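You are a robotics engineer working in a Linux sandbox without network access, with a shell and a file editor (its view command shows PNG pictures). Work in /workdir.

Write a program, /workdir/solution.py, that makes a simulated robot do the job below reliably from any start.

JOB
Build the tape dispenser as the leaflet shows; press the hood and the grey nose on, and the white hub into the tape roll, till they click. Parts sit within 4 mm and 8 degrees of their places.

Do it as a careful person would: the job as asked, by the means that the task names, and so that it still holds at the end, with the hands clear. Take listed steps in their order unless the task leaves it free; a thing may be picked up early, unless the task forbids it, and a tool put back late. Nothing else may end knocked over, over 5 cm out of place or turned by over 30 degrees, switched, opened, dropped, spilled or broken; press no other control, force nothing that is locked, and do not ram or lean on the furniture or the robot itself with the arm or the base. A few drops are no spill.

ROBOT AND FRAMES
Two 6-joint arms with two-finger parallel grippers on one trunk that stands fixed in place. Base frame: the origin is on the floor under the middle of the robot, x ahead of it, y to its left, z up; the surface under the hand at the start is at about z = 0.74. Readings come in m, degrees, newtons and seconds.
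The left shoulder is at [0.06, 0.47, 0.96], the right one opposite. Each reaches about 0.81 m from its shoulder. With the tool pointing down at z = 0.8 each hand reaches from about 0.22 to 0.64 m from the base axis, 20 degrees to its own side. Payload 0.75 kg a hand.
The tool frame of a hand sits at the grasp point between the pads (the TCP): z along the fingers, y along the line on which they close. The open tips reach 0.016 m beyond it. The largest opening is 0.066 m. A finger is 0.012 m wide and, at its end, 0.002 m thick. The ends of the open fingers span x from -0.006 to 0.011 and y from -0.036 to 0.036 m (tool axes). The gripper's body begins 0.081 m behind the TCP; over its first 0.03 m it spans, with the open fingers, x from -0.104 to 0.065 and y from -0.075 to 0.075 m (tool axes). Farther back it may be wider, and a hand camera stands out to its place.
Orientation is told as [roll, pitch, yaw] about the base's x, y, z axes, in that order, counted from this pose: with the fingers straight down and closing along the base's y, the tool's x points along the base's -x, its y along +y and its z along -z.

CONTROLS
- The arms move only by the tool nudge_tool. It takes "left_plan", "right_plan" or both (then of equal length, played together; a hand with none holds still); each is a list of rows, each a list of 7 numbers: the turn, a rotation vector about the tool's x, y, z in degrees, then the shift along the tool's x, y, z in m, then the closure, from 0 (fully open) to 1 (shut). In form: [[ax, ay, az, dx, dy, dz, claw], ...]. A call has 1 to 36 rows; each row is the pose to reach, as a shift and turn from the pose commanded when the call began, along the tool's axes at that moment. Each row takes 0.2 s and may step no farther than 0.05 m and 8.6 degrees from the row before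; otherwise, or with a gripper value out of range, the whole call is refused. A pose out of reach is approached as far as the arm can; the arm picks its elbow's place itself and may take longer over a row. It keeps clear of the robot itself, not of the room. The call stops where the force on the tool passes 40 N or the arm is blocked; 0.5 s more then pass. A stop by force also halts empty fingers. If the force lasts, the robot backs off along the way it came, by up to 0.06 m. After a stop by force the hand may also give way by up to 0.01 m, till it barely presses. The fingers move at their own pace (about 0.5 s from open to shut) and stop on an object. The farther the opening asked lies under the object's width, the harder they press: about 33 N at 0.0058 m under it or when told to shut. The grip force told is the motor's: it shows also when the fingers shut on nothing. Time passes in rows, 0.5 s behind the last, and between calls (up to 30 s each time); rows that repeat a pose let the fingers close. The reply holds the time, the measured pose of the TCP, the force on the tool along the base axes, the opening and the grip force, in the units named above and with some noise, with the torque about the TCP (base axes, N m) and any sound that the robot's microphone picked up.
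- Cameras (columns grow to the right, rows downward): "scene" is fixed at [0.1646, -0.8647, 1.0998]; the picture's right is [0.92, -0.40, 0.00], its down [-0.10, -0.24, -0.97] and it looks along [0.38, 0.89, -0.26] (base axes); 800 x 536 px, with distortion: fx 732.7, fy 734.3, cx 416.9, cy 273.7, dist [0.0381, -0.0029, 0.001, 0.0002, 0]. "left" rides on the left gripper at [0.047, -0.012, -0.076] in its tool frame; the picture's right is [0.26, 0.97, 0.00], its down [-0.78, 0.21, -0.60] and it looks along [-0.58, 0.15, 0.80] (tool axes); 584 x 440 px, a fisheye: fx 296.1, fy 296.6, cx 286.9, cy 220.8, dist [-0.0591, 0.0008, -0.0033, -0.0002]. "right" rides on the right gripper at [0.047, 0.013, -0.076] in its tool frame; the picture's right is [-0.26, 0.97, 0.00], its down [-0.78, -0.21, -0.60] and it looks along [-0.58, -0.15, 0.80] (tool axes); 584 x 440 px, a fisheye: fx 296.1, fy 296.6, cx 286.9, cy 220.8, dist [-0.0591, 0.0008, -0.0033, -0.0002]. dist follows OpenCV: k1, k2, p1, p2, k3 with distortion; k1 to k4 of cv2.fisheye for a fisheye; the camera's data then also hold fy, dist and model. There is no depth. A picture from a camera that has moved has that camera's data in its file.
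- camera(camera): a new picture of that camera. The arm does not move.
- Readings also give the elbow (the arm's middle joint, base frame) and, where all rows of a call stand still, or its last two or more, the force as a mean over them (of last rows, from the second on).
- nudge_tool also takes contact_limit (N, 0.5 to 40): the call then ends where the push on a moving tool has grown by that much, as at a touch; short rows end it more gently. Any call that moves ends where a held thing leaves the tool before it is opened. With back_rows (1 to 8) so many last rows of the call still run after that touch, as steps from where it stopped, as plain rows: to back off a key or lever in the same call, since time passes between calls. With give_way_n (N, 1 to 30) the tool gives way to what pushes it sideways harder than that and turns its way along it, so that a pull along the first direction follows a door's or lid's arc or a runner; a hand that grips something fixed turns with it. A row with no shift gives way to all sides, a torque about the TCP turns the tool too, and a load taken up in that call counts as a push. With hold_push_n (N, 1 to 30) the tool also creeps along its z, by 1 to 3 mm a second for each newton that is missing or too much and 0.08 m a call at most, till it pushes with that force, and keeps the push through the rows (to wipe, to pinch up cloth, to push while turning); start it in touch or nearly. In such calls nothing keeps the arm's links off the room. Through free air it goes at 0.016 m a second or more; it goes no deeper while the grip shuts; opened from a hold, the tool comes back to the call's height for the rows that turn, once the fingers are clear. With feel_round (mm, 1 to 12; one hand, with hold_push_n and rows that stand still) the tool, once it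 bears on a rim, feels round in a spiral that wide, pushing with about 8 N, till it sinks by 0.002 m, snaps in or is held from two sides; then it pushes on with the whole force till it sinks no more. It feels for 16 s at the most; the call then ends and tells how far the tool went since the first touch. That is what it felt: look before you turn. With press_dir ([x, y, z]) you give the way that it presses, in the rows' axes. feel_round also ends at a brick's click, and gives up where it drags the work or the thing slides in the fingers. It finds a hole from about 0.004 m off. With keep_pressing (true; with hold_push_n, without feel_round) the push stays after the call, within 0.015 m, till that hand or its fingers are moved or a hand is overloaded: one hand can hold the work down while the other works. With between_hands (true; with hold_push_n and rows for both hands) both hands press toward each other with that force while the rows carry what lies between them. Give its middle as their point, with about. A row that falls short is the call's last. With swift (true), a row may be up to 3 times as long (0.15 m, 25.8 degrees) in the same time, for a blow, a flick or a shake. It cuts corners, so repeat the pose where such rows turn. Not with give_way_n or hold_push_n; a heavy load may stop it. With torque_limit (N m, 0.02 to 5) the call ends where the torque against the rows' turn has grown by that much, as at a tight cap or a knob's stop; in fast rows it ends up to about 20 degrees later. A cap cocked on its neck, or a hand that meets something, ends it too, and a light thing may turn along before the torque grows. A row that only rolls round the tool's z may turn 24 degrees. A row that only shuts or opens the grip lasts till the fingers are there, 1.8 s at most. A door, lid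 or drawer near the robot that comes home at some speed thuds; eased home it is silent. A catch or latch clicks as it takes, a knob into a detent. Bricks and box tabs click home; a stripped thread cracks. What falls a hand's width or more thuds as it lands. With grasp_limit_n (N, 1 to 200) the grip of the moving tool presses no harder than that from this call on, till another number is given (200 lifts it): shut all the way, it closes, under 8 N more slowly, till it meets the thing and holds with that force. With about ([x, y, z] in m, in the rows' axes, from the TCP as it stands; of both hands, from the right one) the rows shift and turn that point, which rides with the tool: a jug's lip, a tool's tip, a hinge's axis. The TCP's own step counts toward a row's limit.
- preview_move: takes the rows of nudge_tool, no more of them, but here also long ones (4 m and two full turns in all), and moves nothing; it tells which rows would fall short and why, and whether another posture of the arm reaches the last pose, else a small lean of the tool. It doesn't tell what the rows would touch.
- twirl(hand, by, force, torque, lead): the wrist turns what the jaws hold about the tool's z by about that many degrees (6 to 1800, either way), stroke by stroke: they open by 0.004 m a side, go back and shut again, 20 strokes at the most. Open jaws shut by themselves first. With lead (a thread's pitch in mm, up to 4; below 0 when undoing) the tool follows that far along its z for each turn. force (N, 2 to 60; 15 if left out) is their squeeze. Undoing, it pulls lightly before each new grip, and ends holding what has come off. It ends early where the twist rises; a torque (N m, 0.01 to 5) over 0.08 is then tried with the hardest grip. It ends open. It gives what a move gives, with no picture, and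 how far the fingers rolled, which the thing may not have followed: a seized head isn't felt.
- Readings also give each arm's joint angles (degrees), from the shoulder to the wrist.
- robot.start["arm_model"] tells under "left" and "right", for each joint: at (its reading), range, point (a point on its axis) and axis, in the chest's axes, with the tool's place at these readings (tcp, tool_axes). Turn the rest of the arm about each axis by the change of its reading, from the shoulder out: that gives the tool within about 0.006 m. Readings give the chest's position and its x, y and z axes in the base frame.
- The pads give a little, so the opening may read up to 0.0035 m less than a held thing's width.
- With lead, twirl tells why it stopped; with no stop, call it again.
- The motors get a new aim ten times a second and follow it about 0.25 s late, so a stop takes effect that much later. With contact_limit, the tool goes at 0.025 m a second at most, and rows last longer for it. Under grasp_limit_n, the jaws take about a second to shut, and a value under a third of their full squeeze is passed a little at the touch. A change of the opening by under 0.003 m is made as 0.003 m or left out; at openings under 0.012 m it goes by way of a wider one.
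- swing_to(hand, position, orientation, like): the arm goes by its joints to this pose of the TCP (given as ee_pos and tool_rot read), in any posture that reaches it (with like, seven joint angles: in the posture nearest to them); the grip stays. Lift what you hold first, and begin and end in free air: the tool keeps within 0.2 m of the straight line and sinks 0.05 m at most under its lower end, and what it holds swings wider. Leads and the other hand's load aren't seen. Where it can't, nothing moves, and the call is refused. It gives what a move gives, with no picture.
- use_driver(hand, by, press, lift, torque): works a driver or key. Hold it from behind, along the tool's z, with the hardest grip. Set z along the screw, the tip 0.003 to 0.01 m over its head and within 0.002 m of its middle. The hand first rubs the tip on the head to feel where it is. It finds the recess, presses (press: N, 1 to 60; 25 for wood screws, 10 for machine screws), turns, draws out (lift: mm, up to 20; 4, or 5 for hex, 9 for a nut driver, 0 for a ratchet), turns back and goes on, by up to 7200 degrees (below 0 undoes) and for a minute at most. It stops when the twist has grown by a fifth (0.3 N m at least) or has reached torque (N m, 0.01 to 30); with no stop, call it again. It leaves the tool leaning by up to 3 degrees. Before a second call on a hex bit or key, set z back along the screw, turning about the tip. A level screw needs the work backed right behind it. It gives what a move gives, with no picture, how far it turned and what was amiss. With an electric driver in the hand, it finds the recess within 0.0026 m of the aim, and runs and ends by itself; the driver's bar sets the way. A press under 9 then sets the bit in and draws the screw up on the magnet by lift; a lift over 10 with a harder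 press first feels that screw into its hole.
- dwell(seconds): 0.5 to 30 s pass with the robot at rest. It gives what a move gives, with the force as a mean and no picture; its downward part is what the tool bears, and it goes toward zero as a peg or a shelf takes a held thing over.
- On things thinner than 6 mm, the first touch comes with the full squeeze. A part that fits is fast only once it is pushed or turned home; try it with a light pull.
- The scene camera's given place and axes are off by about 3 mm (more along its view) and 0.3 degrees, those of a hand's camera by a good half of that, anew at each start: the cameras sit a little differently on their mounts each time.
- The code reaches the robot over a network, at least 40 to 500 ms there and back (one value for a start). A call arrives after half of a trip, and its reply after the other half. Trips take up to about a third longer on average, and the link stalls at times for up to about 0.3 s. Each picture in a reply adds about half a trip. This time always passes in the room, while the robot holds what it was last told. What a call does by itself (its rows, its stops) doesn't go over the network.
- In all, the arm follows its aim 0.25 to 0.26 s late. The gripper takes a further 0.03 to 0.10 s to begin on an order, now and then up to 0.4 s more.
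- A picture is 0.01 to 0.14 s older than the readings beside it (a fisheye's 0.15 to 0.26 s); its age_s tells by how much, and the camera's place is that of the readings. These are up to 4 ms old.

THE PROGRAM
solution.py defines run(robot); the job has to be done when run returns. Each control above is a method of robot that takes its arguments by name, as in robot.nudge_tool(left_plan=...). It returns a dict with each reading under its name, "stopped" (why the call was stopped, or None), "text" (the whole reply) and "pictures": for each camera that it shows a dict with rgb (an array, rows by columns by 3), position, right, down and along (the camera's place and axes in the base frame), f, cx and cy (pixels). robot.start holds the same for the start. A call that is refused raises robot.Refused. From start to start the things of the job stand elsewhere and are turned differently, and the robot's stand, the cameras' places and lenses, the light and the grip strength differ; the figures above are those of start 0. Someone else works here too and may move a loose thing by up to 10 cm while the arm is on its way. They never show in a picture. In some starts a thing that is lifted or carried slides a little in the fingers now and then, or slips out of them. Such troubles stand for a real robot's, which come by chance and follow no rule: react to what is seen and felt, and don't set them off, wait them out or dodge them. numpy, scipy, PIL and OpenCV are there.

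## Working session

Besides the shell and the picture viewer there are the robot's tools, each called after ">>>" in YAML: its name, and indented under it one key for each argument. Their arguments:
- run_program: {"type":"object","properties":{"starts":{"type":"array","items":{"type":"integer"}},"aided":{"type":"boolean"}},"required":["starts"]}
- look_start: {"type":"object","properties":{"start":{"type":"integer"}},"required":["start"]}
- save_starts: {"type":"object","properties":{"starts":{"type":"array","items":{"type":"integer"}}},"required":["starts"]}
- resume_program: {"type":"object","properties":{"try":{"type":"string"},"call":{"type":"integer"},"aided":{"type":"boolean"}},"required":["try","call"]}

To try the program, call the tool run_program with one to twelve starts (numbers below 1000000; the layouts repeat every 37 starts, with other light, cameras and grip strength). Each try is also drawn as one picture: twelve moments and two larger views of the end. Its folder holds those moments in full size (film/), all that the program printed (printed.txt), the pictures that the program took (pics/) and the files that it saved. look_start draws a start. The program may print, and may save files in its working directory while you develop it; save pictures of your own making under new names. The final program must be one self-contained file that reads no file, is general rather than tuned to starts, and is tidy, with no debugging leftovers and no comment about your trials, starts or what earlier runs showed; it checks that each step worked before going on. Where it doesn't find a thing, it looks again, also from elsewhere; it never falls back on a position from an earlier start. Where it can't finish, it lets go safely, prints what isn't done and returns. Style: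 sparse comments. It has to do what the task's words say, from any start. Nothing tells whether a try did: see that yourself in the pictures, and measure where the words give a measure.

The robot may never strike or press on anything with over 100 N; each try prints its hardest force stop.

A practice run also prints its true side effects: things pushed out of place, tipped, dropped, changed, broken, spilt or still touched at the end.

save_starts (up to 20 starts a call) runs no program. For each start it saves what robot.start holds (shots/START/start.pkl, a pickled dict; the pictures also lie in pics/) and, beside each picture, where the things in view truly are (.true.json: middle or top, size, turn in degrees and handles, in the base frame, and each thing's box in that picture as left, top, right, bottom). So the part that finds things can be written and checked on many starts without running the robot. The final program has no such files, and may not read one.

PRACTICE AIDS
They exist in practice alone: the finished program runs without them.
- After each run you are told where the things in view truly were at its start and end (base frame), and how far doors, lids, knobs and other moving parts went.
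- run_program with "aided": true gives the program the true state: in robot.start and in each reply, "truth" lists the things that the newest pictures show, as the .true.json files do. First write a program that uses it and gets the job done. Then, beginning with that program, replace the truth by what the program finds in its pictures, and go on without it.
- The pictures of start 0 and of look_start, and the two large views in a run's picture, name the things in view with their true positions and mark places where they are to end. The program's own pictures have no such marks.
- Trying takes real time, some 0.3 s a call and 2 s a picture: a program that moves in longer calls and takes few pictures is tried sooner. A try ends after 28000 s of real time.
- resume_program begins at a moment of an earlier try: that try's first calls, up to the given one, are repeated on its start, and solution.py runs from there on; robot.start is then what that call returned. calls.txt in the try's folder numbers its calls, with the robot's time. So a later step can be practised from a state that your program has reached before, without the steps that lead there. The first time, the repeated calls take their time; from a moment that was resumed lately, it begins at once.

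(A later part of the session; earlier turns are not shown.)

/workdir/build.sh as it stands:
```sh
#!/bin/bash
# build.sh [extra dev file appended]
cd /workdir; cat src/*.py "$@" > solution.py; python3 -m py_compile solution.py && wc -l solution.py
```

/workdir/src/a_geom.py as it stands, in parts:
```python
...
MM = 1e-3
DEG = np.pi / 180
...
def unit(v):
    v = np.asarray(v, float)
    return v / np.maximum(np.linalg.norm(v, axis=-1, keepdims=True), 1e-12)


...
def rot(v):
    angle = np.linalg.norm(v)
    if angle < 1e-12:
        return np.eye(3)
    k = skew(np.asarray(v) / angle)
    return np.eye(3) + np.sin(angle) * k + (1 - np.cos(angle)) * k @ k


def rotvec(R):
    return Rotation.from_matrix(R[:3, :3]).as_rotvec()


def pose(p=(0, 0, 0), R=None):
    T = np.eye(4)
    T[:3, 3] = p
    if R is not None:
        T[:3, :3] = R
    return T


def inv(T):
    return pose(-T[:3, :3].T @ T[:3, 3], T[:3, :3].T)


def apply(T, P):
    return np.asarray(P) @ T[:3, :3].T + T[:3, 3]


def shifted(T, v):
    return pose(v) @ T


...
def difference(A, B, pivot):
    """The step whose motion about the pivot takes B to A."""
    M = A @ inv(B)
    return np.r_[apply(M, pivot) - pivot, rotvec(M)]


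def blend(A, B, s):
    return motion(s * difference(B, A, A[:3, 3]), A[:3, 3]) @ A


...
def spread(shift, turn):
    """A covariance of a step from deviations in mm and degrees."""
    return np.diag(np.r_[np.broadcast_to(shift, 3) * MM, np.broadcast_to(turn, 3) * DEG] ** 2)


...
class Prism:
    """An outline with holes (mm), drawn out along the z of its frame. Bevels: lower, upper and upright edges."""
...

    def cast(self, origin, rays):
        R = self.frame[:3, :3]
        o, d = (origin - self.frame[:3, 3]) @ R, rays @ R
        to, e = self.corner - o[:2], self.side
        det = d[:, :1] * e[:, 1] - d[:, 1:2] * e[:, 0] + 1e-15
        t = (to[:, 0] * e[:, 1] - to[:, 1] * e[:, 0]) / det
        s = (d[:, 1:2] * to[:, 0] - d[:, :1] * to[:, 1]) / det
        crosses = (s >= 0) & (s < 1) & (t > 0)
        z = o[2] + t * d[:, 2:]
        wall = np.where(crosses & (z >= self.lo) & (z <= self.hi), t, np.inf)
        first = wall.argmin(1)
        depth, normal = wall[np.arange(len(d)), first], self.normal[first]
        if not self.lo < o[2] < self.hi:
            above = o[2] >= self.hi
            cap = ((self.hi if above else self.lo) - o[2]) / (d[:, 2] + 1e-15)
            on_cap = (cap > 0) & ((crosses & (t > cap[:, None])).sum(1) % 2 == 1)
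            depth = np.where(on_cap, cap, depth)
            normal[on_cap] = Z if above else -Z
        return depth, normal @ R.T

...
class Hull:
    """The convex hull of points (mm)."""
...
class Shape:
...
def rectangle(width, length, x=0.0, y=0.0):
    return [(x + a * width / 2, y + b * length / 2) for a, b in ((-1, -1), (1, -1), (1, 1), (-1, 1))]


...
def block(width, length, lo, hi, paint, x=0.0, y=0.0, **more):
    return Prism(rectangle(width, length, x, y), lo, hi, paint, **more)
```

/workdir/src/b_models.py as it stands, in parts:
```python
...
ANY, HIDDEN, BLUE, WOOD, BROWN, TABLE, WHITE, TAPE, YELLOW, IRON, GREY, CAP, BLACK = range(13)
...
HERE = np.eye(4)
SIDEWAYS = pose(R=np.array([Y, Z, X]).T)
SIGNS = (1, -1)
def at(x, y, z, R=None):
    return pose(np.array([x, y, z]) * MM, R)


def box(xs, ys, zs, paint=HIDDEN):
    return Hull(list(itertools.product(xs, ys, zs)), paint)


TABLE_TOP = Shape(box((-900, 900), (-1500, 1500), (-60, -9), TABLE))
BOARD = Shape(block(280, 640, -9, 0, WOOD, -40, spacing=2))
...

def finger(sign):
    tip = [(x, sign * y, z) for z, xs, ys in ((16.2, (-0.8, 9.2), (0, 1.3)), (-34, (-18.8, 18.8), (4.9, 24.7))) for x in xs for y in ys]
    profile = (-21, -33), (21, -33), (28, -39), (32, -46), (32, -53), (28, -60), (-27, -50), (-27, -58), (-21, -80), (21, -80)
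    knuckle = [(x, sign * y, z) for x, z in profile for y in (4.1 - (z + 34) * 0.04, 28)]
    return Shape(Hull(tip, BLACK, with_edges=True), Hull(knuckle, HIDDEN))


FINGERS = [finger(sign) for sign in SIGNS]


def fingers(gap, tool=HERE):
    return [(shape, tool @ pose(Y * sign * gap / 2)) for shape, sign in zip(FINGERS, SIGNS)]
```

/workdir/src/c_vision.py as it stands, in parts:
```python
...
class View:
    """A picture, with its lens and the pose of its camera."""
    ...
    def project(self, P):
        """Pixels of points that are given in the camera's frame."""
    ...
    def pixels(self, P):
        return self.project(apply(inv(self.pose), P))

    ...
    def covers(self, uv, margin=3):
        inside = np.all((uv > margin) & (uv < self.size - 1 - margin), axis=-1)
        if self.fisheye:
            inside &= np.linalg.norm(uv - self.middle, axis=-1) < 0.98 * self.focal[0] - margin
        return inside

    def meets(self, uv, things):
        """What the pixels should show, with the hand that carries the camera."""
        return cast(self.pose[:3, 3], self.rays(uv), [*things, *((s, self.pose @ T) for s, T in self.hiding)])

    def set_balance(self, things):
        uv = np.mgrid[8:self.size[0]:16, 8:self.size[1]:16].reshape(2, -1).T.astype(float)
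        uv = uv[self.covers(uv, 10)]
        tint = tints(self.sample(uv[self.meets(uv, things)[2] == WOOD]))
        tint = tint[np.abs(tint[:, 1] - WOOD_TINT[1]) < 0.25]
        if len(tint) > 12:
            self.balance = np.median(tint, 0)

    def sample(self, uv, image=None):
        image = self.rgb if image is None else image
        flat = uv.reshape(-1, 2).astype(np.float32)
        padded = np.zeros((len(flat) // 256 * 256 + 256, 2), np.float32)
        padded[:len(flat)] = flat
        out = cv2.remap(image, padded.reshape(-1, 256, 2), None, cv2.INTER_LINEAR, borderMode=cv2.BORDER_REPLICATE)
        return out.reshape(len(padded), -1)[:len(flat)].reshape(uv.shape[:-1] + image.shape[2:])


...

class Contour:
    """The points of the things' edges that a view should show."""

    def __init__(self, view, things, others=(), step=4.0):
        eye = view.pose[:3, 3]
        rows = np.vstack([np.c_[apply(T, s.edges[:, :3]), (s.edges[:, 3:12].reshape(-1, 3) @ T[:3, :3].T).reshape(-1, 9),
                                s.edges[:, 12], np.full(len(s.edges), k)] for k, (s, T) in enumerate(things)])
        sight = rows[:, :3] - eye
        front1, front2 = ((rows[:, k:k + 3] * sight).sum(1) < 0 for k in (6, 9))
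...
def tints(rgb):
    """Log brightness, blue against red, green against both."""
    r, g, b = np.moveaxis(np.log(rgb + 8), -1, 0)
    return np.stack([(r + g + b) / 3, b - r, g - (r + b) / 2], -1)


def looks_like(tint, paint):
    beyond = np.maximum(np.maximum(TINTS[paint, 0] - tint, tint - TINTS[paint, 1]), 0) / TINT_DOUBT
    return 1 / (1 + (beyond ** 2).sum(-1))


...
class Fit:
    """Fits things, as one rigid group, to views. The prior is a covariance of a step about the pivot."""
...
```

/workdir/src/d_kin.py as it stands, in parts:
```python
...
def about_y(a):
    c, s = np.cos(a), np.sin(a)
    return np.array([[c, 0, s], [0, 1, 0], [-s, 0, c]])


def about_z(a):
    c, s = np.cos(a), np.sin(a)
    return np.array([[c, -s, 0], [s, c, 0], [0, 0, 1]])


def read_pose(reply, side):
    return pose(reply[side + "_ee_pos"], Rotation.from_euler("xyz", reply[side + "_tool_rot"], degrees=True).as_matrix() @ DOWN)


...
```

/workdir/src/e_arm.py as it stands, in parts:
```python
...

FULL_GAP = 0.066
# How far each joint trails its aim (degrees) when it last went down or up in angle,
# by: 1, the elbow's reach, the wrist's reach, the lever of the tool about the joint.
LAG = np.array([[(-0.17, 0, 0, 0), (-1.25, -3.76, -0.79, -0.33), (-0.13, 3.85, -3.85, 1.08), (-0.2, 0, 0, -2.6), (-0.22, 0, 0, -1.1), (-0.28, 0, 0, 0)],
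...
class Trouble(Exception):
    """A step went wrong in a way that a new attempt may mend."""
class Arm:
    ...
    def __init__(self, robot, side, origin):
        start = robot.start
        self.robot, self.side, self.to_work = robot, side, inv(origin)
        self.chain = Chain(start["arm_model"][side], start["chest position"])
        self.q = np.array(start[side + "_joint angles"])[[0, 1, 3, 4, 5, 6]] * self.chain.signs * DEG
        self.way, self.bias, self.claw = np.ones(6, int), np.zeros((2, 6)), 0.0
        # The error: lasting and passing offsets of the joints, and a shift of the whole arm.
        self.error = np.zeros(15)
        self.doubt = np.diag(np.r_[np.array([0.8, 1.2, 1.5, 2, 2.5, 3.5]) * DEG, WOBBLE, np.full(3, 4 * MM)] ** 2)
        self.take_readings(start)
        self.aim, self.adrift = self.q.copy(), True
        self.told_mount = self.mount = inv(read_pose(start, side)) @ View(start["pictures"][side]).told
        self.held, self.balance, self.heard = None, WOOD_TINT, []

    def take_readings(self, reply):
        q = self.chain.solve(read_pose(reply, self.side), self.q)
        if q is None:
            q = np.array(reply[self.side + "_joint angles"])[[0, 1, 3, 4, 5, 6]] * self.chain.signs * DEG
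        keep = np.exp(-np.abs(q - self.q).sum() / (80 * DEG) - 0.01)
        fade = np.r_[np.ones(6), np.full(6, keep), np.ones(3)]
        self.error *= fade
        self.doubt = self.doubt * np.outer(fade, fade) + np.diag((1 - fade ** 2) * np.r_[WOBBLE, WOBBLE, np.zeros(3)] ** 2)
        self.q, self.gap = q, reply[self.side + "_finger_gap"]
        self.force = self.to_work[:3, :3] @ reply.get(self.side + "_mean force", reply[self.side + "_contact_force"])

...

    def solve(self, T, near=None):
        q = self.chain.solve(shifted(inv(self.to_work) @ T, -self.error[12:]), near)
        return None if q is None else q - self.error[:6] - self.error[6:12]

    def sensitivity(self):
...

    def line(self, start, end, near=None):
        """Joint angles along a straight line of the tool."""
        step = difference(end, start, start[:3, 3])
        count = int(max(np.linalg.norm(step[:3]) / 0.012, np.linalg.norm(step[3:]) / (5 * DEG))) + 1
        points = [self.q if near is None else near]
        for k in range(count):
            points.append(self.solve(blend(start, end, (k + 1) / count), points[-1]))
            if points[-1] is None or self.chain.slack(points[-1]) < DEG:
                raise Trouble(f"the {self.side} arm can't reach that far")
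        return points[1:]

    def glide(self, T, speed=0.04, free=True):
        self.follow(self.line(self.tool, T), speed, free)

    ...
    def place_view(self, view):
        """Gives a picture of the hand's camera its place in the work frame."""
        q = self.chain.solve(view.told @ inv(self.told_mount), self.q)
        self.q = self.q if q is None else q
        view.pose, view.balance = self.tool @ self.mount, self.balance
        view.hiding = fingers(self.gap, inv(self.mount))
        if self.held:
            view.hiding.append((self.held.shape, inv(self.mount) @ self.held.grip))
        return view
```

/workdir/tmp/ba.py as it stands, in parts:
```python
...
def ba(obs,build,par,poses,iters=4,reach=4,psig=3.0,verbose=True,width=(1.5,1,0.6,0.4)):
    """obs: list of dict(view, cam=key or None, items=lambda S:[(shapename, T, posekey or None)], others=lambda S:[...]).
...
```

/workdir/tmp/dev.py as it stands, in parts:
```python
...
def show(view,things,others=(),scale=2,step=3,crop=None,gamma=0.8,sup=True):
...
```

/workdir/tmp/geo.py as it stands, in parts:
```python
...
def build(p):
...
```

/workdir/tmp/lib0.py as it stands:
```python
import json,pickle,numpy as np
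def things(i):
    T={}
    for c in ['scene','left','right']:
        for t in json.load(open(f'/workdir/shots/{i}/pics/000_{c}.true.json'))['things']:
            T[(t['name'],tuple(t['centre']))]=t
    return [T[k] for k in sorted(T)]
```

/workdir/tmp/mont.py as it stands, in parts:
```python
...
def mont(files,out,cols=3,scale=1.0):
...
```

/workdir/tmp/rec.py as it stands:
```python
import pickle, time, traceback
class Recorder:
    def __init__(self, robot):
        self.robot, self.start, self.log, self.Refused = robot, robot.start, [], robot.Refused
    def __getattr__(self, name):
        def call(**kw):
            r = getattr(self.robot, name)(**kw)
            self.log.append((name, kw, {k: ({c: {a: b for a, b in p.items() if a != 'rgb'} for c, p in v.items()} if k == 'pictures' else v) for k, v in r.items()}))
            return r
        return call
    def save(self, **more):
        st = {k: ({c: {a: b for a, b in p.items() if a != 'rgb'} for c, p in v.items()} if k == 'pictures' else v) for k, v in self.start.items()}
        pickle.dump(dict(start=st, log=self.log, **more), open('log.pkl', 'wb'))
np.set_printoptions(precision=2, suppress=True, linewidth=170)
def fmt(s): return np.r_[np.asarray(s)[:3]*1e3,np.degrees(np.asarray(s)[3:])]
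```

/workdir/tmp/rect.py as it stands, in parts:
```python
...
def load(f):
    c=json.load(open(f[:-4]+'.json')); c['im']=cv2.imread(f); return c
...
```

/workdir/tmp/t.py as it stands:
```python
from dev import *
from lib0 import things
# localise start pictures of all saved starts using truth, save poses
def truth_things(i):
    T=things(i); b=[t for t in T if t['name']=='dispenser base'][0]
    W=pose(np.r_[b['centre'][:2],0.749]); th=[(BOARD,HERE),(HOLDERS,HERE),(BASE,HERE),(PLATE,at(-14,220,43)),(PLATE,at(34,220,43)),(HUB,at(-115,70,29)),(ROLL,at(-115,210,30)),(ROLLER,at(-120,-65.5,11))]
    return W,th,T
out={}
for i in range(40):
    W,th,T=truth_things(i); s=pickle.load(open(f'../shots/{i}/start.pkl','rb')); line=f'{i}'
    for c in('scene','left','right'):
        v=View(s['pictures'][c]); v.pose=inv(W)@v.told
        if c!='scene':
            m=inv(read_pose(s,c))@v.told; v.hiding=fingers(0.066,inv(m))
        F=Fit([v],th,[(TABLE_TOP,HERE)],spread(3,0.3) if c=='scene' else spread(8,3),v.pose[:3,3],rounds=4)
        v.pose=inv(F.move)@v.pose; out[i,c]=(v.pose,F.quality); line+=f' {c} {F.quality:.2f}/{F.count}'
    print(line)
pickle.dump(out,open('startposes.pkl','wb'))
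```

>>> run_program:
  starts: [4]

```text
start 4: the program ran to its end; ended at 365 s after 165 calls; force stops 0; side effects: none; picture: runs/010_start4/film.png
truly, at the start (base frame, m): side plate middle [0.436, 0.3, 0.792], turned -90.0 degrees; iron weight middle [0.53, 0.199, 0.767], turned 50.0 degrees; side plate middle [0.484, 0.3, 0.792], turned -90.0 degrees; iron weight middle [0.536, -0.015, 0.767], turned 29.0 degrees; guide roller middle [0.33, 0.014, 0.76], turned -90.0 degrees; tape hub middle [0.335, 0.15, 0.778], turned -90.0 degrees; weight hood middle [0.37, -0.102, 0.77], turned -107.0 degrees; grey tape nose middle [0.446, -0.277, 0.748], turned 119.0 degrees; new tape roll middle [0.335, 0.29, 0.779], turned -90.0 degrees; dispenser base middle [0.45, 0.08, 0.76], turned -90.0 degrees; dispenser work board middle [0.41, 0.08, 0.758], turned -90.0 degrees; tape dispenser leaflet middle [0.734, 0.133, 0.873], turned -92.0 degrees
truly, at the end (base frame, m): side plate middle [0.436, 0.3, 0.792], turned -90.0 degrees; iron weight middle [0.53, 0.199, 0.767], turned 50.0 degrees; side plate middle [0.484, 0.3, 0.792], turned -90.0 degrees; iron weight middle [0.536, -0.015, 0.767], turned 29.0 degrees; guide roller middle [0.33, 0.014, 0.76], turned -90.0 degrees; tape hub middle [0.335, 0.15, 0.778], turned -90.0 degrees; weight hood middle [0.37, -0.102, 0.77], turned -107.0 degrees; grey tape nose middle [0.446, -0.277, 0.748], turned 119.0 degrees; new tape roll middle [0.335, 0.29, 0.779], turned -90.0 degrees; dispenser base middle [0.45, 0.08, 0.76], turned -90.0 degrees; dispenser work board middle [0.41, 0.08, 0.758], turned -90.0 degrees; tape dispenser leaflet middle [0.734, 0.133, 0.873], turned -92.0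 degrees; black plastic sleeve middle [0.625, -0.399, 0.761], turned -90.0 degrees; black plastic sleeve middle [0.575, -0.417, 0.761], turned -90.0 degrees
A mean [-0.41  0.74 -0.05] sd [0.28 0.41 0.29 0.13 0.09 0.17] [0.05 0.08 0.14 0.2  0.1  0.26]
B mean [-0.94  0.46 -1.14] sd [0.33 0.26 0.86 0.16 0.09 0.21] [0.04 0.1  0.17 0.18 0.21 0.24]
C mean [-0.82  0.41 -1.  ] sd [0.51 0.58 0.47 0.13 0.13 0.2 ] [0.05 0.13 0.22 0.15 0.26 0.17]
D mean [-0.79  0.22  0.  ] sd [0.38 0.33 0.31 0.13 0.1  0.14] [0.04 0.14 0.27 0.2  0.19 0.11]
E mean [-0.45 -1.06 -1.14] sd [0.48 0.42 0.8  0.11 0.18 0.07] [0.04 0.11 0.13 0.12 0.16 0.16]
A mean [-0.35 -1.55 -2.  ] sd [0.37 0.44 0.85 0.17 0.11 0.18] [0.08 0.13 0.32 0.23 0.31 0.25]
B mean [-0.63 -1.79 -2.76] sd [0.47 0.57 0.76 0.11 0.17 0.15] [0.05 0.1  0.22 0.12 0.17 0.13]
C mean [-0.76 -2.07 -3.13] sd [0.43 0.38 0.96 0.13 0.11 0.17] [0.05 0.2  0.38 0.21 0.21 0.31]
D mean [-1.41 -1.92 -2.28] sd [0.68 0.24 0.66 0.15 0.14 0.17] [0.04 0.19 0.46 0.31 0.26 0.34]
E mean [-3.44 -1.86 -6.51] sd [0.48 0.48 0.59 0.08 0.17 0.11] [0.03 0.2  0.35 0.13 0.19 0.29]
[[-0.9  -1.8  -2.9  -0.2   0.4   0.17 -0.14  0.03  0.4   0.08  0.27 -0.19]
 [ 0.4  -1.8  -1.5   0.1   0.06  0.18 -0.22  0.06  0.22  0.34  0.18 -0.57]
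 [-0.2  -1.   -2.   -0.2   0.17  0.05 -0.06  0.07  0.14 -0.09  0.1  -0.02]
 [-0.2  -2.2  -1.8   0.1   0.11  0.16 -0.23 -0.14  0.67  0.47  0.07 -0.76]
 [-0.3  -1.3  -1.4   0.2   0.11 -0.14 -0.12 -0.29  0.95  0.6  -0.35 -0.68]
 [-0.7  -0.9  -3.8  -0.2   0.12 -0.34  0.03 -0.26  1.14  0.19 -0.7  -0.41]
 [-0.6  -1.4  -1.1   0.1   0.    0.2  -0.13 -0.19  0.65  0.41 -0.   -0.73]
 [-0.3  -2.   -1.5  -0.2   0.06  0.18 -0.15 -0.12  0.42 -0.02  0.16 -0.34]]
```

```bash
cd /workdir
ls src tmp/rec.py && cd tmp && cat > t3.py <<'E'
exec(open('t.py').read().split('out={}')[0])
P=pickle.load(open('startposes.pkl','rb')); ims=[]
for i in range(37):
    W,th,T=truth_things(i)
    for t in T:
        if 'leaflet' in t['name'] and 'tape' in t['name']:
            print(i,((np.array(t['centre'])-W[:3,3])*1e3).round(),t['size'],t['yaw'],t['tilt'],t['foot_top_z'],end=' | ')
            s=pickle.load(open(f'../shots/{i}/start.pkl','rb')); v=View(s['pictures']['scene']); v.pose=P[i,'scene'][0]
            if len(ims)<6:
                L=inv(W)@pose(np.r_[t['centre'][:2],0.74],about_z((t['yaw']+90)*DEG))
                u,w=np.meshgrid(np.arange(250,-250,-1),np.arange(320,-20,-1)); a=20*DEG
                Q=np.stack([-t['size'][1]*500+w*np.sin(a),u,w*np.cos(a)],-1)*MM
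                ims.append(v.sample(v.pixels(apply(L,Q)))[...,::-1].astype(np.uint8))
mont(ims,'a.png',3)
E
python3 t3.py
```

```text
tmp/rec.py

src:
a_geom.py
b_models.py
c_vision.py
d_kin.py
e_arm.py
3 [279.  87. 124.] [0.42, 0.193, 0.265] -92.0 0 [0.74, 1.005] | 4 [284.  53. 124.] [0.42, 0.193, 0.265] -92.0 0 [0.74, 1.005] | 10 [270. -68. 124.] [0.42, 0.193, 0.265] -88.0 0 [0.74, 1.005] | 11 [251.  48. 124.] [0.42, 0.193, 0.265] -96.0 0 [0.74, 1.005] | 12 [286. -54. 124.] [0.42, 0.193, 0.265] -78.0 0 [0.74, 1.005] | 14 [272. -17. 124.] [0.42, 0.193, 0.265] -94.0 0 [0.74, 1.005] | 15 [277. -38. 124.] [0.42, 0.193, 0.265] -90.0 0 [0.74, 1.005] | 27 [254. -81. 124.] [0.42, 0.193, 0.265] -95.0 0 [0.74, 1.005] | 28 [290.  -9. 124.] [0.42, 0.193, 0.265] -95.0 0 [0.74, 1.005] | 30 [234.  35. 124.] [0.42, 0.193, 0.265] -89.0 0 [0.74, 1.005] | 31 [283.  68. 124.] [0.42, 0.193, 0.265] -107.0 0 [0.74, 1.005] | 33 [271. 130. 124.] [0.42, 0.193, 0.265] -86.0 0 [0.74, 1.005] | 
```

View /workdir/tmp/a.png

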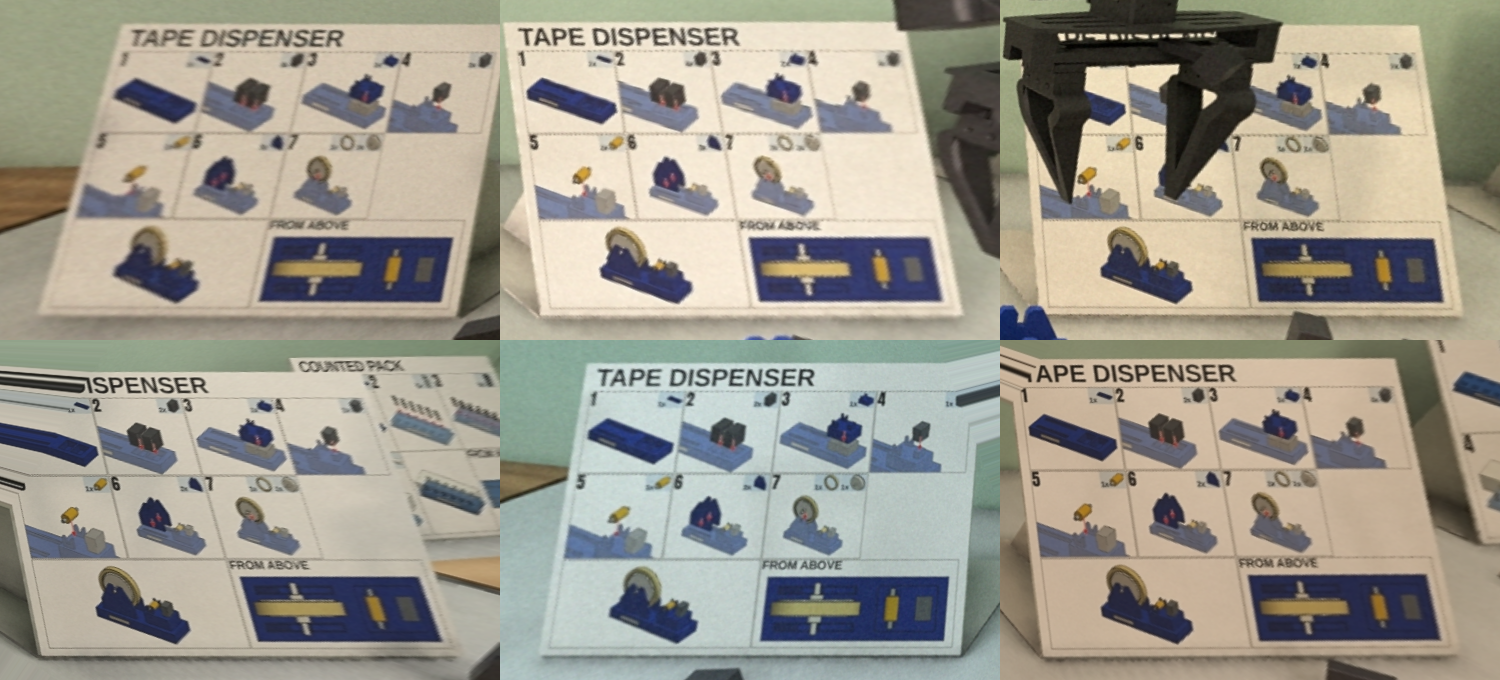

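```bash
cd /workdir/tmp && cat > t3.py <<'E'
exec(open('t.py').read().split('out={}')[0])
from ba import ba
P=pickle.load(open('startposes.pkl','rb')); obs=[]; poses={}
def build(p):
    F=at(p.x0,0,0,about_y(p.lean*DEG))@SIDEWAYS
    return {'l':Shape(Prism(rectangle(420,p.h,0,p.h/2+p.z0),0,3,WHITE,frame=F,spacing=2),Prism(rectangle(p.w,p.t,p.y,p.z),-0.1,0,BLUE,frame=F,spacing=2))}
for i in range(37):
    W,th,T=truth_things(i)
    for t in T:
        if 'leaflet' in t['name'] and 'tape' in t['name']:
            s=pickle.load(open(f'../shots/{i}/start.pkl','rb')); L=inv(W)@pose(np.r_[t['centre'][:2],0.74],about_z((t['yaw']+90)*DEG))
            poses[i]=dict(T=HERE,cov=spread([1,1,.01],[.01,.01,.5]),pivot=L[:3,3])
            for c in('scene','left','right'):
                v=View(s['pictures'][c]); v.pose=P[i,c][0]
                if c!='scene': v.hiding=fingers(0.066,inv(inv(read_pose(s,c))@v.told))
                v.set_balance(th); obs.append(dict(view=v,items=[('l',L,i)],others=lambda S:[(TABLE_TOP,HERE)]))
par=dict(x0=-96.1,lean=27.1,h=297.1,z0=0.1,w=182.1,t=63.1,y=-100.1,z=50.1)
for r,w in((16,(6,4,2,1)),(8,(3,2,1)),(4,(1,0.6,0.4))): par=ba(obs,build,par,poses,iters=3,reach=r,width=w,psig=5)
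mont([show(o['view'],o['things'],scale=1) for o in obs[:6]],'a.png',3,0.75)
E
python3 t3.py
```

```text
support 0.779 x0=-98.90(±0.4), lean=29.68, h=294.89(±0.2), z0=6.28(±0.2), w=184.19(±0.3), t=63.71(±0.2), y=-100.90(±0.2), z=51.56
support 0.812 x0=-99.13(±0.4), lean=29.76, h=300.05(±0.2), z0=6.39(±0.2), w=184.11(±0.3), t=63.69(±0.2), y=-100.92(±0.2), z=51.68
support 0.838 x0=-99.32(±0.3), lean=29.81, h=300.49, z0=6.64, w=183.97(±0.2), t=63.46, y=-100.84, z=51.88
```

```bash
cd /workdir && python3 - <<'E'
s=open('src/d_kin.py').read()
a=s.index('    def solve(self, T, near=None):')
s=s[:a]+'''    def solve(self, T):
        """Joint angles for one pose or many, with the wrist bent forward; NaN out of reach."""
        x, y, z = np.moveaxis(T[..., :3, 3] - T[..., :3, 2] * self.hand - self.shoulder, -1, 0)
        bend = (x * x + y * y + z * z - self.upper ** 2 - self.fore ** 2) / (2 * self.upper * self.fore)
        bend = np.arccos(np.where(np.abs(bend) < 1, bend, np.nan))
        lean = np.arctan2(np.hypot(x, y), z) - np.arctan2(self.fore * np.sin(bend), self.upper + self.fore * np.cos(bend))
        waist = np.arctan2(y, x)
        c, s, cw, sw = (f(a)[..., None] for a in (lean + bend, waist) for f in (np.cos, np.sin))
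        outward, across = cw * T[..., 0, :3] + sw * T[..., 1, :3], cw * T[..., 1, :3] - sw * T[..., 0, :3]
        under, along = c * outward - s * T[..., 2, :3], s * outward + c * T[..., 2, :3]
        return np.stack([waist, lean - self.crook, bend + self.crook, np.arctan2(across[..., 2], under[..., 2]),
                         np.arccos(np.clip(along[..., 2], -1, 1)), np.arctan2(along[..., 1], -along[..., 0])], -1)

    def slack(self, q):
        """The least angle that is left to a joint's stop."""
        return np.minimum(q - self.low, self.high - q).min(-1)


'''
open('src/d_kin.py','w').write(s)

s=open('src/e_arm.py').read()
s=s.replace('''        self.q = np.array(start[side + "_joint angles"])[[0, 1, 3, 4, 5, 6]] * self.chain.signs * DEG
''','''        self.q = self.chain.solve(read_pose(start, side))
''')
s=s.replace('''        q = self.chain.solve(read_pose(reply, self.side), self.q)
        if q is None:
            q = np.array(reply[self.side + "_joint angles"])[[0, 1, 3, 4, 5, 6]] * self.chain.signs * DEG
''','''        q = self.chain.solve(read_pose(reply, self.side))
        rough = np.array(reply[self.side + "_joint angles"])[[0, 1, 3, 4, 5, 6]] * self.chain.signs * DEG
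        q = q if np.abs(q - rough).max() < 2 * DEG else rough
''')
s=s.replace('''    def solve(self, T, near=None):
        q = self.chain.solve(shifted(inv(self.to_work) @ T, -self.error[12:]), near)
        return None if q is None else q - self.error[:6] - self.error[6:12]
''','''    def solve(self, T):
        return self.chain.solve(pose(-self.error[12:]) @ inv(self.to_work) @ T) - self.error[:6] - self.error[6:12]

    def strain(self, T):
        """How awkward one pose of the tool or each of many is; infinite where it can't be had."""
        q = self.solve(T)
        span = (self.chain.upper + self.chain.fore) * np.cos((q[..., 2] - self.chain.crook) / 2)
        slack, tilt = self.chain.slack(q), np.arccos(np.clip(-T[..., 2, 2], -1, 1))
        excess = np.stack([(span - 0.53) / 0.04, (0.33 - span) / 0.05, (40 * DEG - q[..., 4]) / (15 * DEG),
                           (20 * DEG - slack) / (10 * DEG), (np.abs(q[..., 3]) - 80 * DEG) / (30 * DEG), tilt / (70 * DEG)])
        lowest = (T[..., 2, :3] @ HAND_CORNERS.T).min(-1) + T[..., 2, 3]
        able = (span < LONGEST_SPAN) & (span > 0.24) & (q[..., 4] > 17 * DEG) & (slack > 6 * DEG) & (lowest > TABLE_LEVEL + 6 * MM)
        return np.where(able, (np.maximum(excess, 0) ** 2).sum(0), np.inf)
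''')
s=s.replace('''    def line(self, start, end, near=None):''','''    def line(self, start, end):''')
a=s.index("        points = [self.q if near is None else near]"); b=s.index("    def glide")
s=s[:a]+'''        points = self.solve(np.array([blend(start, end, k / count) for k in range(count + 1)]))
        if not (self.chain.slack(points).min() > DEG and np.abs(np.diff(points, axis=0)).max() < 40 * DEG):
            raise Trouble(f"the {self.side} arm can't reach that far")
        return list(points[1:])

'''+s[b:]
s=s.replace('''        q = self.chain.solve(view.told @ inv(self.told_mount), self.q)
        self.q = self.q if q is None else q
''','''        q = self.chain.solve(view.told @ inv(self.told_mount))
        self.q = q if np.abs(q - self.q).max() < 5 * DEG else self.q
''')
s=s.replace("FULL_GAP = 0.066\n","FULL_GAP = 0.066\nLONGEST_SPAN = 0.592\n")
open('src/e_arm.py','w').write(s)

s=open('src/a_geom.py').read()
s=s.replace('''    def cast(self, origin, rays):
        closing''','''    def surface(self, spacing):
        """Points all over it, about so many mm apart."""
        points = []
        for a, b, c in self.points[self.hull.simplices]:
            n = int(np.linalg.norm([b - a, c - a, c - b], axis=1).max() / (0.7 * spacing * MM)) + 1
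            i, j = np.triu_indices(n + 1)
            points.append(a + np.outer(i, b - a) / n + np.outer(n - j, c - a) / n)
        points = np.vstack(points)
        return np.vstack([self.points, points[np.unique(np.rint(points / (spacing * MM)), axis=0, return_index=True)[1]]])

    def cast(self, origin, rays):
        closing''')
open('src/a_geom.py','w').write(s)

s=open('src/b_models.py').read()
s=s.replace('''TABLE_TOP = Shape(''','''TABLE_LEVEL = -9 * MM
TABLE_TOP = Shape(''')
s=s.replace('''

def finger(sign):''','''LEANING = pose(R=rot(Y * 30 * DEG)) @ SIDEWAYS
LEAFLET = Shape(block(420, 300, 0, 3, WHITE, 0, 156, frame=LEANING, spacing=2),
                block(184, 63.5, -0.1, 0, BLUE, -101, 52, frame=LEANING, spacing=2))
LEAFLET_STAND = Shape(Hull([(x, y, z) for x, z in ((1, 0), (200, 0), (156, 267)) for y in (-210, 210)], HIDDEN))
PLATFORM = Shape(box((-300, 180), (-620, 620), (600, 845)), *[box((-30, 130), (y - 70, y + 70), (845, 1000)) for y in (-470, 470)])


def finger(sign):''')
s=s.replace('''FINGERS = [finger(sign) for sign in SIGNS]
''','''FINGERS = [finger(sign) for sign in SIGNS]
HAND = Shape(box((-20, 20), (-62, 62), (-81, -62)), box((-20, 20), (-76, 76), (-107, -81)), box((-34, 34), (-76, 76), (-108, -100)),
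             box((20, 67), (-32, 32), (-110, -70)), box((-36, 22), (-32, 32), (-200, -107)), box((-122, -36), (-24, 24), (-145, -100)))
HAND_CORNERS = np.vstack([HAND.solids[k].points for k in (1, 3, 5)])
''')
open('src/b_models.py','w').write(s)

s=open('src/c_vision.py').read()
s=s.replace('''    def sample(self, uv''','''    def colour_match(self, points, paints, poses):
        """How well painted points agree with the picture, under each of many poses."""
        tint = tints(cv2.GaussianBlur(self.rgb, (0, 0), 1)) - self.balance
        seen_from = (inv(self.pose) @ poses).astype(np.float32)
        score = np.zeros(len(poses))
        for paint in np.unique(paints):
            P = points[paints == paint].astype(np.float32) @ seen_from[:, :3, :3].transpose(0, 2, 1) + seen_from[:, None, :3, 3]
            uv = self.project(P)
            like = cv2.GaussianBlur(looks_like(tint, paint).astype(np.float32) ** 2, (0, 0), 2)
            score += np.where(self.covers(uv), self.sample(uv, like), 0.25).mean(1)
        return score

    def strangeness(self, things):
        """Maps, a third in size: where bare board or table should show, how unlike it they look, and their tint."""
        uv = np.mgrid[1:self.size[1]:3, 1:self.size[0]:3][::-1].transpose(1, 2, 0).astype(float)
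        paint, inside = np.zeros(uv.shape[:2], np.uint8), self.covers(uv, 8)
        paint[inside] = self.meets(uv[inside], things)[2]
        tint = (tints(self.sample(uv, cv2.blur(self.rgb, (3, 3)))) - self.balance).astype(np.float32)
        odd = np.zeros(paint.shape, np.float32)
        for ground in (WOOD, TABLE):
            bare = paint == ground
            weight = (bare * looks_like(tint, ground) ** 2).astype(np.float32)
            for _ in range(3):
                usual = cv2.GaussianBlur(tint * weight[..., None], (0, 0), 12) / (cv2.GaussianBlur(weight, (0, 0), 12)[..., None] + 1e-9)
                off = (((tint - usual) / np.float32([0.25, 0.12, 0.1])) ** 2).sum(-1)
                weight = bare / (1 + off) ** 2
            odd[bare] = (off / (1 + off))[bare]
        return cv2.erode(np.isin(paint, (WOOD, TABLE)).astype(np.float32), np.ones((2, 2))), odd, tint

    def sample(self, uv''')
s=s.replace('''        padded = np.zeros((len(flat) // 256 * 256 + 256, 2), np.float32)''','''        padded = np.zeros((len(flat) // 1024 * 1024 + 1024, 2), np.float32)''').replace("padded.reshape(-1, 256, 2)","padded.reshape(-1, 1024, 2)")
s=s.replace('''class Contour:''','''def painted_points(things, direction, low, high, each=40):
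    """Some points of each paint that the things show to rays along the direction, within a box."""
    rng = np.random.default_rng(0)
    origin = (np.array(low) + high) / 2 * MM - 5 * np.array(direction)
    rays = unit(rng.uniform(low, high, (20000, 3)) * MM - origin)
    depth, _, paint, _ = cast(origin, rays, things)
    rows = np.concatenate([np.flatnonzero(paint == p)[:each] for p in np.unique(paint[paint > HIDDEN])])
    return origin + rays[rows] * depth[rows, None], paint[rows]


def flat_poses(xs, ys, yaws, z):
    """A grid of poses, from ranges in mm and degrees."""
    turns = np.array([pose(R=rot(Z * a * DEG)) for a in np.arange(*yaws)])
    places = np.array([(x, y, z) for x in np.arange(*xs) for y in np.arange(*ys)]) * MM
    poses = np.tile(turns, (len(places), 1, 1, 1))
    poses[..., :3, 3] = places[:, None]
    return poses.reshape(-1, 4, 4)


class Contour:''')
open('src/c_vision.py','w').write(s)
E
cd tmp && cat > t3.py <<'E'
exec(open('t.py').read().split('out={}')[0])
P=pickle.load(open('startposes.pkl','rb'))
for i in range(40):
    W,th,T=truth_things(i); s=pickle.load(open(f'../shots/{i}/start.pkl','rb')); t0=time.time()
    v=View(s['pictures']['scene'])
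    pts,paints=painted_points(th+[(TABLE_TOP,HERE)],-Z,(-210,-350,0),(130,350,0),30)
    poses=flat_poses((350,660,10),(-250,260,10),(-20,21,4),749); sc=v.colour_match(pts,paints,poses); O=poses[sc.argmax()]
    v.pose=inv(O)@v.told; v.set_balance(th)
    F=Fit([v],th,[(TABLE_TOP,HERE)],spread([10,10,2],[.3,.3,3]),np.zeros(3),rounds=4); v.pose=inv(F.move)@v.pose; O2=v.told@inv(v.pose)
    t1=time.time()
    V=[v]
    for c in('left','right'):
        u=View(s['pictures'][c]); u.pose=P[i,c][0]; u.hiding=fingers(0.066,inv(inv(read_pose(s,c))@u.told)); u.set_balance(th); V.append(u)
    pts,paints=painted_points([(LEAFLET,HERE)],X,(0,-210,0),(0,20,100),50)
    poses=flat_poses((90,300,8),(-250,260,8),(-30,31,5),-9); sc=sum(u.colour_match(pts,paints,poses) for u in V); L=poses[sc.argmax()]
    G=Fit(V,[(LEAFLET,L)],th+[(TABLE_TOP,HERE)],spread([10,10,.3],[.1,.1,5]),apply(L,[0,-0.1,0]),rounds=4); L=G.move@L
    tl=[t for t in T if t['name']=='tape dispenser leaflet']
    print(i,fmt(difference(O,W,W[:3,3]))[[0,1,5]],fmt(difference(O2,W,W[:3,3])).round(1),'%.2f %.1fs'%(F.quality,t1-t0),'leaf',(apply(L,[0.099,0,0])[:2]*1e3).round(),round(rotvec(L)[2]/DEG),'%.2f'%G.quality,[((np.array(t['centre'])-W[:3,3])*1e3).round()[:2] for t in tl],'%.1f'%(time.time()-t1))
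E
python3 t3.py
```

```text
0 [-10.   0.   4.] [-4.5 -3.4  0.   0.1  0.1 -0. ] 0.62 0.6s leaf [263. -55.] 10 0.70 [] 0.8
1 [ 0. -0. -4.] [-4.9  2.2  3.1  0.1  0.1  0.2] 0.69 0.5s leaf [280.  60.] 13 0.72 [] 0.8
2 [0. 0. 0.] [ 0.1 -3.5  4.4 -0.2 -0.1 -0.1] 0.63 0.6s leaf [262. -60.] -11 0.68 [] 0.8
3 [ 0. 10.  4.] [ 2.6 -3.3  5.3  0.3 -0.1  0.1] 0.67 0.6s leaf [278.  88.] -2 0.77 [array([279.,  87.])] 0.8
4 [-20.  30.   4.] [-8.6 -3.1 -5.4 -0.1  0.5 -0.3] 0.66 0.5s leaf [283.  53.] -2 0.84 [array([284.,  53.])] 0.7
5 [0. 0. 0.] [-0.7 -1.7  2.3  0.1 -0.   0.2] 0.71 0.6s leaf [251.  81.] -3 0.71 [] 0.8
6 [-10. -10.   0.] [-4.7  2.4 -5.7 -0.2  0.2  0.1] 0.73 0.5s leaf [276. -20.] 3 0.72 [] 0.9
7 [ 0. 10.  0.] [ 3.4  1.  -2.   0.4 -0.  -0.1] 0.76 0.7s leaf [296. -28.] 19 0.79 [] 0.9
8 [-10.  20.   4.] [-3.4  3.1 -0.1  0.1  0.1 -0.2] 0.66 0.6s leaf [291.  55.] -11 0.68 [] 0.9
9 [-10. -20.   4.] [ 0.5  0.5 -4.3 -0.1  0.4 -0.1] 0.67 0.7s leaf [281.  90.] -2 0.78 [] 0.9
10 [10. 10.  4.] [ 7.3 -4.2  2.3 -0.3 -0.3  0.1] 0.71 0.7s leaf [270. -68.] 1 0.75 [array([270., -68.])] 0.9
11 [0. 0. 0.] [ 2.2 -4.5  4.7 -0.4 -0.1  0.2] 0.76 0.6s leaf [251.  48.] -6 0.76 [array([251.,  48.])] 0.9
12 [0. 0. 0.] [ 0.6  5.6 -3.1  0.   0.4  0. ] 0.75 0.6s leaf [286. -54.] 12 0.78 [array([286., -54.])] 0.9
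13 [  0. -10.   0.] [ 0.1 -6.5  7.5 -0.4  0.  -0.2] 0.72 0.6s leaf [256. -52.] -2 0.61 [] 0.9
14 [-10.  10.   4.] [-4.9  0.3  0.7 -0.1  0.2 -0.1] 0.79 0.6s leaf [272. -17.] -4 0.76 [array([272., -17.])] 0.9
15 [-10.   0.   0.] [-7.5 -4.3  3.4  0.3  0.2  0.1] 0.66 0.6s leaf [277. -38.] 0 0.76 [array([277., -38.])] 0.8
16 [10.  0.  0.] [ 8.7 -0.8  3.3 -0.1  0.1  0.5] 0.68 0.6s leaf [282. -77.] -6 0.74 [] 0.8
17 [10.  0.  0.] [ 7.3  3.7  1.6  0.2 -0.  -0.1] 0.70 0.6s leaf [278.  75.] -1 0.70 [] 0.9
18 [ 0. 10.  4.] [ 3.4  4.6  1.9  0.1  0.  -0.1] 0.71 0.6s leaf [240.  18.] 1 0.79 [] 0.9
19 [-10.   0.   0.] [-7.7 -6.1 -2.  -0.   0.1 -0.4] 0.81 0.7s leaf [262. 116.] 8 0.73 [] 0.9
20 [-10.   0.   0.] [-11.3  -4.4   2.3   0.1   0.2   0.4] 0.70 0.6s leaf [271.  10.] 2 0.75 [] 0.8
21 [-10.   0.   4.] [-1.   0.4 -0.1  0.3 -0.  -0.2] 0.70 0.6s leaf [268. 110.] -4 0.74 [] 0.9
22 [-10. -10.   4.] [ -4.9 -11.1  -3.   -0.3   0.1   0.2] 0.71 0.6s leaf [288.  26.] 6 0.77 [] 0.9
23 [  0. -10.   0.] [ 1.2  1.5 -5.6 -0.2  0.4  0. ] 0.76 0.7s leaf [288.  87.] -2 0.77 [] 0.9
24 [10.  0.  0.] [ 6.   4.6  4.9 -0.3 -0.2  0.3] 0.71 0.6s leaf [256.  76.] -3 0.78 [] 0.8
25 [-10. -10.   0.] [-6.1  2.7 -2.8  0.1  0.7  0.2] 0.72 0.6s leaf [269.   2.] 2 0.73 [] 0.8
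26 [-10.  10.   4.] [-2.8  8.5 -2.8  0.1  0.3  0.5] 0.67 0.6s leaf [284.   5.] 9 0.72 [] 0.9
27 [-10.  20.   4.] [-2.6 -0.3 -0.2 -0.   0.  -0. ] 0.75 0.6s leaf [254. -82.] -5 0.73 [array([254., -81.])] 0.8
28 [0. 0. 0.] [-1.4 -3.1 -1.7  0.2  0.1 -0.2] 0.75 0.6s leaf [290. -10.] -6 0.80 [array([290.,  -9.])] 0.8
29 [10. -0. -4.] [ 4.5  1.5  2.6  0.1 -0.1 -0.2] 0.68 0.6s leaf [273.  87.] 12 0.72 [] 0.8
30 [0. 0. 0.] [-0.3 -1.1  2.5 -0.2  0.2  0.3] 0.71 0.6s leaf [234.  35.] 1 0.75 [array([234.,  35.])] 0.8
31 [-10.   0.   0.] [ 4.5  3.7 -2.5  0.3  0.3  0.2] 0.58 0.6s leaf [282.  68.] -17 0.77 [array([283.,  68.])] 0.8
32 [  0. -10.   0.] [-1.  -4.4 -3.  -0.2 -0.   0. ] 0.76 0.6s leaf [272. -18.] 8 0.63 [] 0.8
33 [0. 0. 0.] [ 1.6  4.2 -4.5  0.1  0.4 -0.1] 0.71 0.6s leaf [275.  81.] 3 0.35 [array([271., 130.])] 0.8
34 [  0. -10.  -4.] [-3.8  5.6 -2.2 -0.1  0.   0.3] 0.69 0.6s leaf [279. -40.] 4 0.74 [] 0.8
35 [ 0. 10.  4.] [ 2.   2.5  3.5  0.1  0.1 -0.1] 0.68 0.5s leaf [260. -58.] -1 0.78 [] 0.8
36 [ 0. 10.  4.] [ 1.4 -4.3  3.   0.1  0.1  0.1] 0.64 0.5s leaf [239.  79.] 5 0.72 [] 0.8
37 [-10.   0.   0.] [-4.5 10.7 -3.4  0.2  0.3  0.2] 0.68 0.6s leaf [263. -55.] 10 0.70 [] 0.8
38 [  0. -10.   0.] [1.3 0.3 0.3 0.2 0.1 0.2] 0.70 0.6s leaf [280.  60.] 14 0.56 [array([280.,  60.])] 0.8
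39 [0. 0. 0.] [ 1.1 -5.2 -1.5 -0.2  0.2  0.3] 0.76 0.6s leaf [263. -61.] -11 0.68 [] 0.8
```

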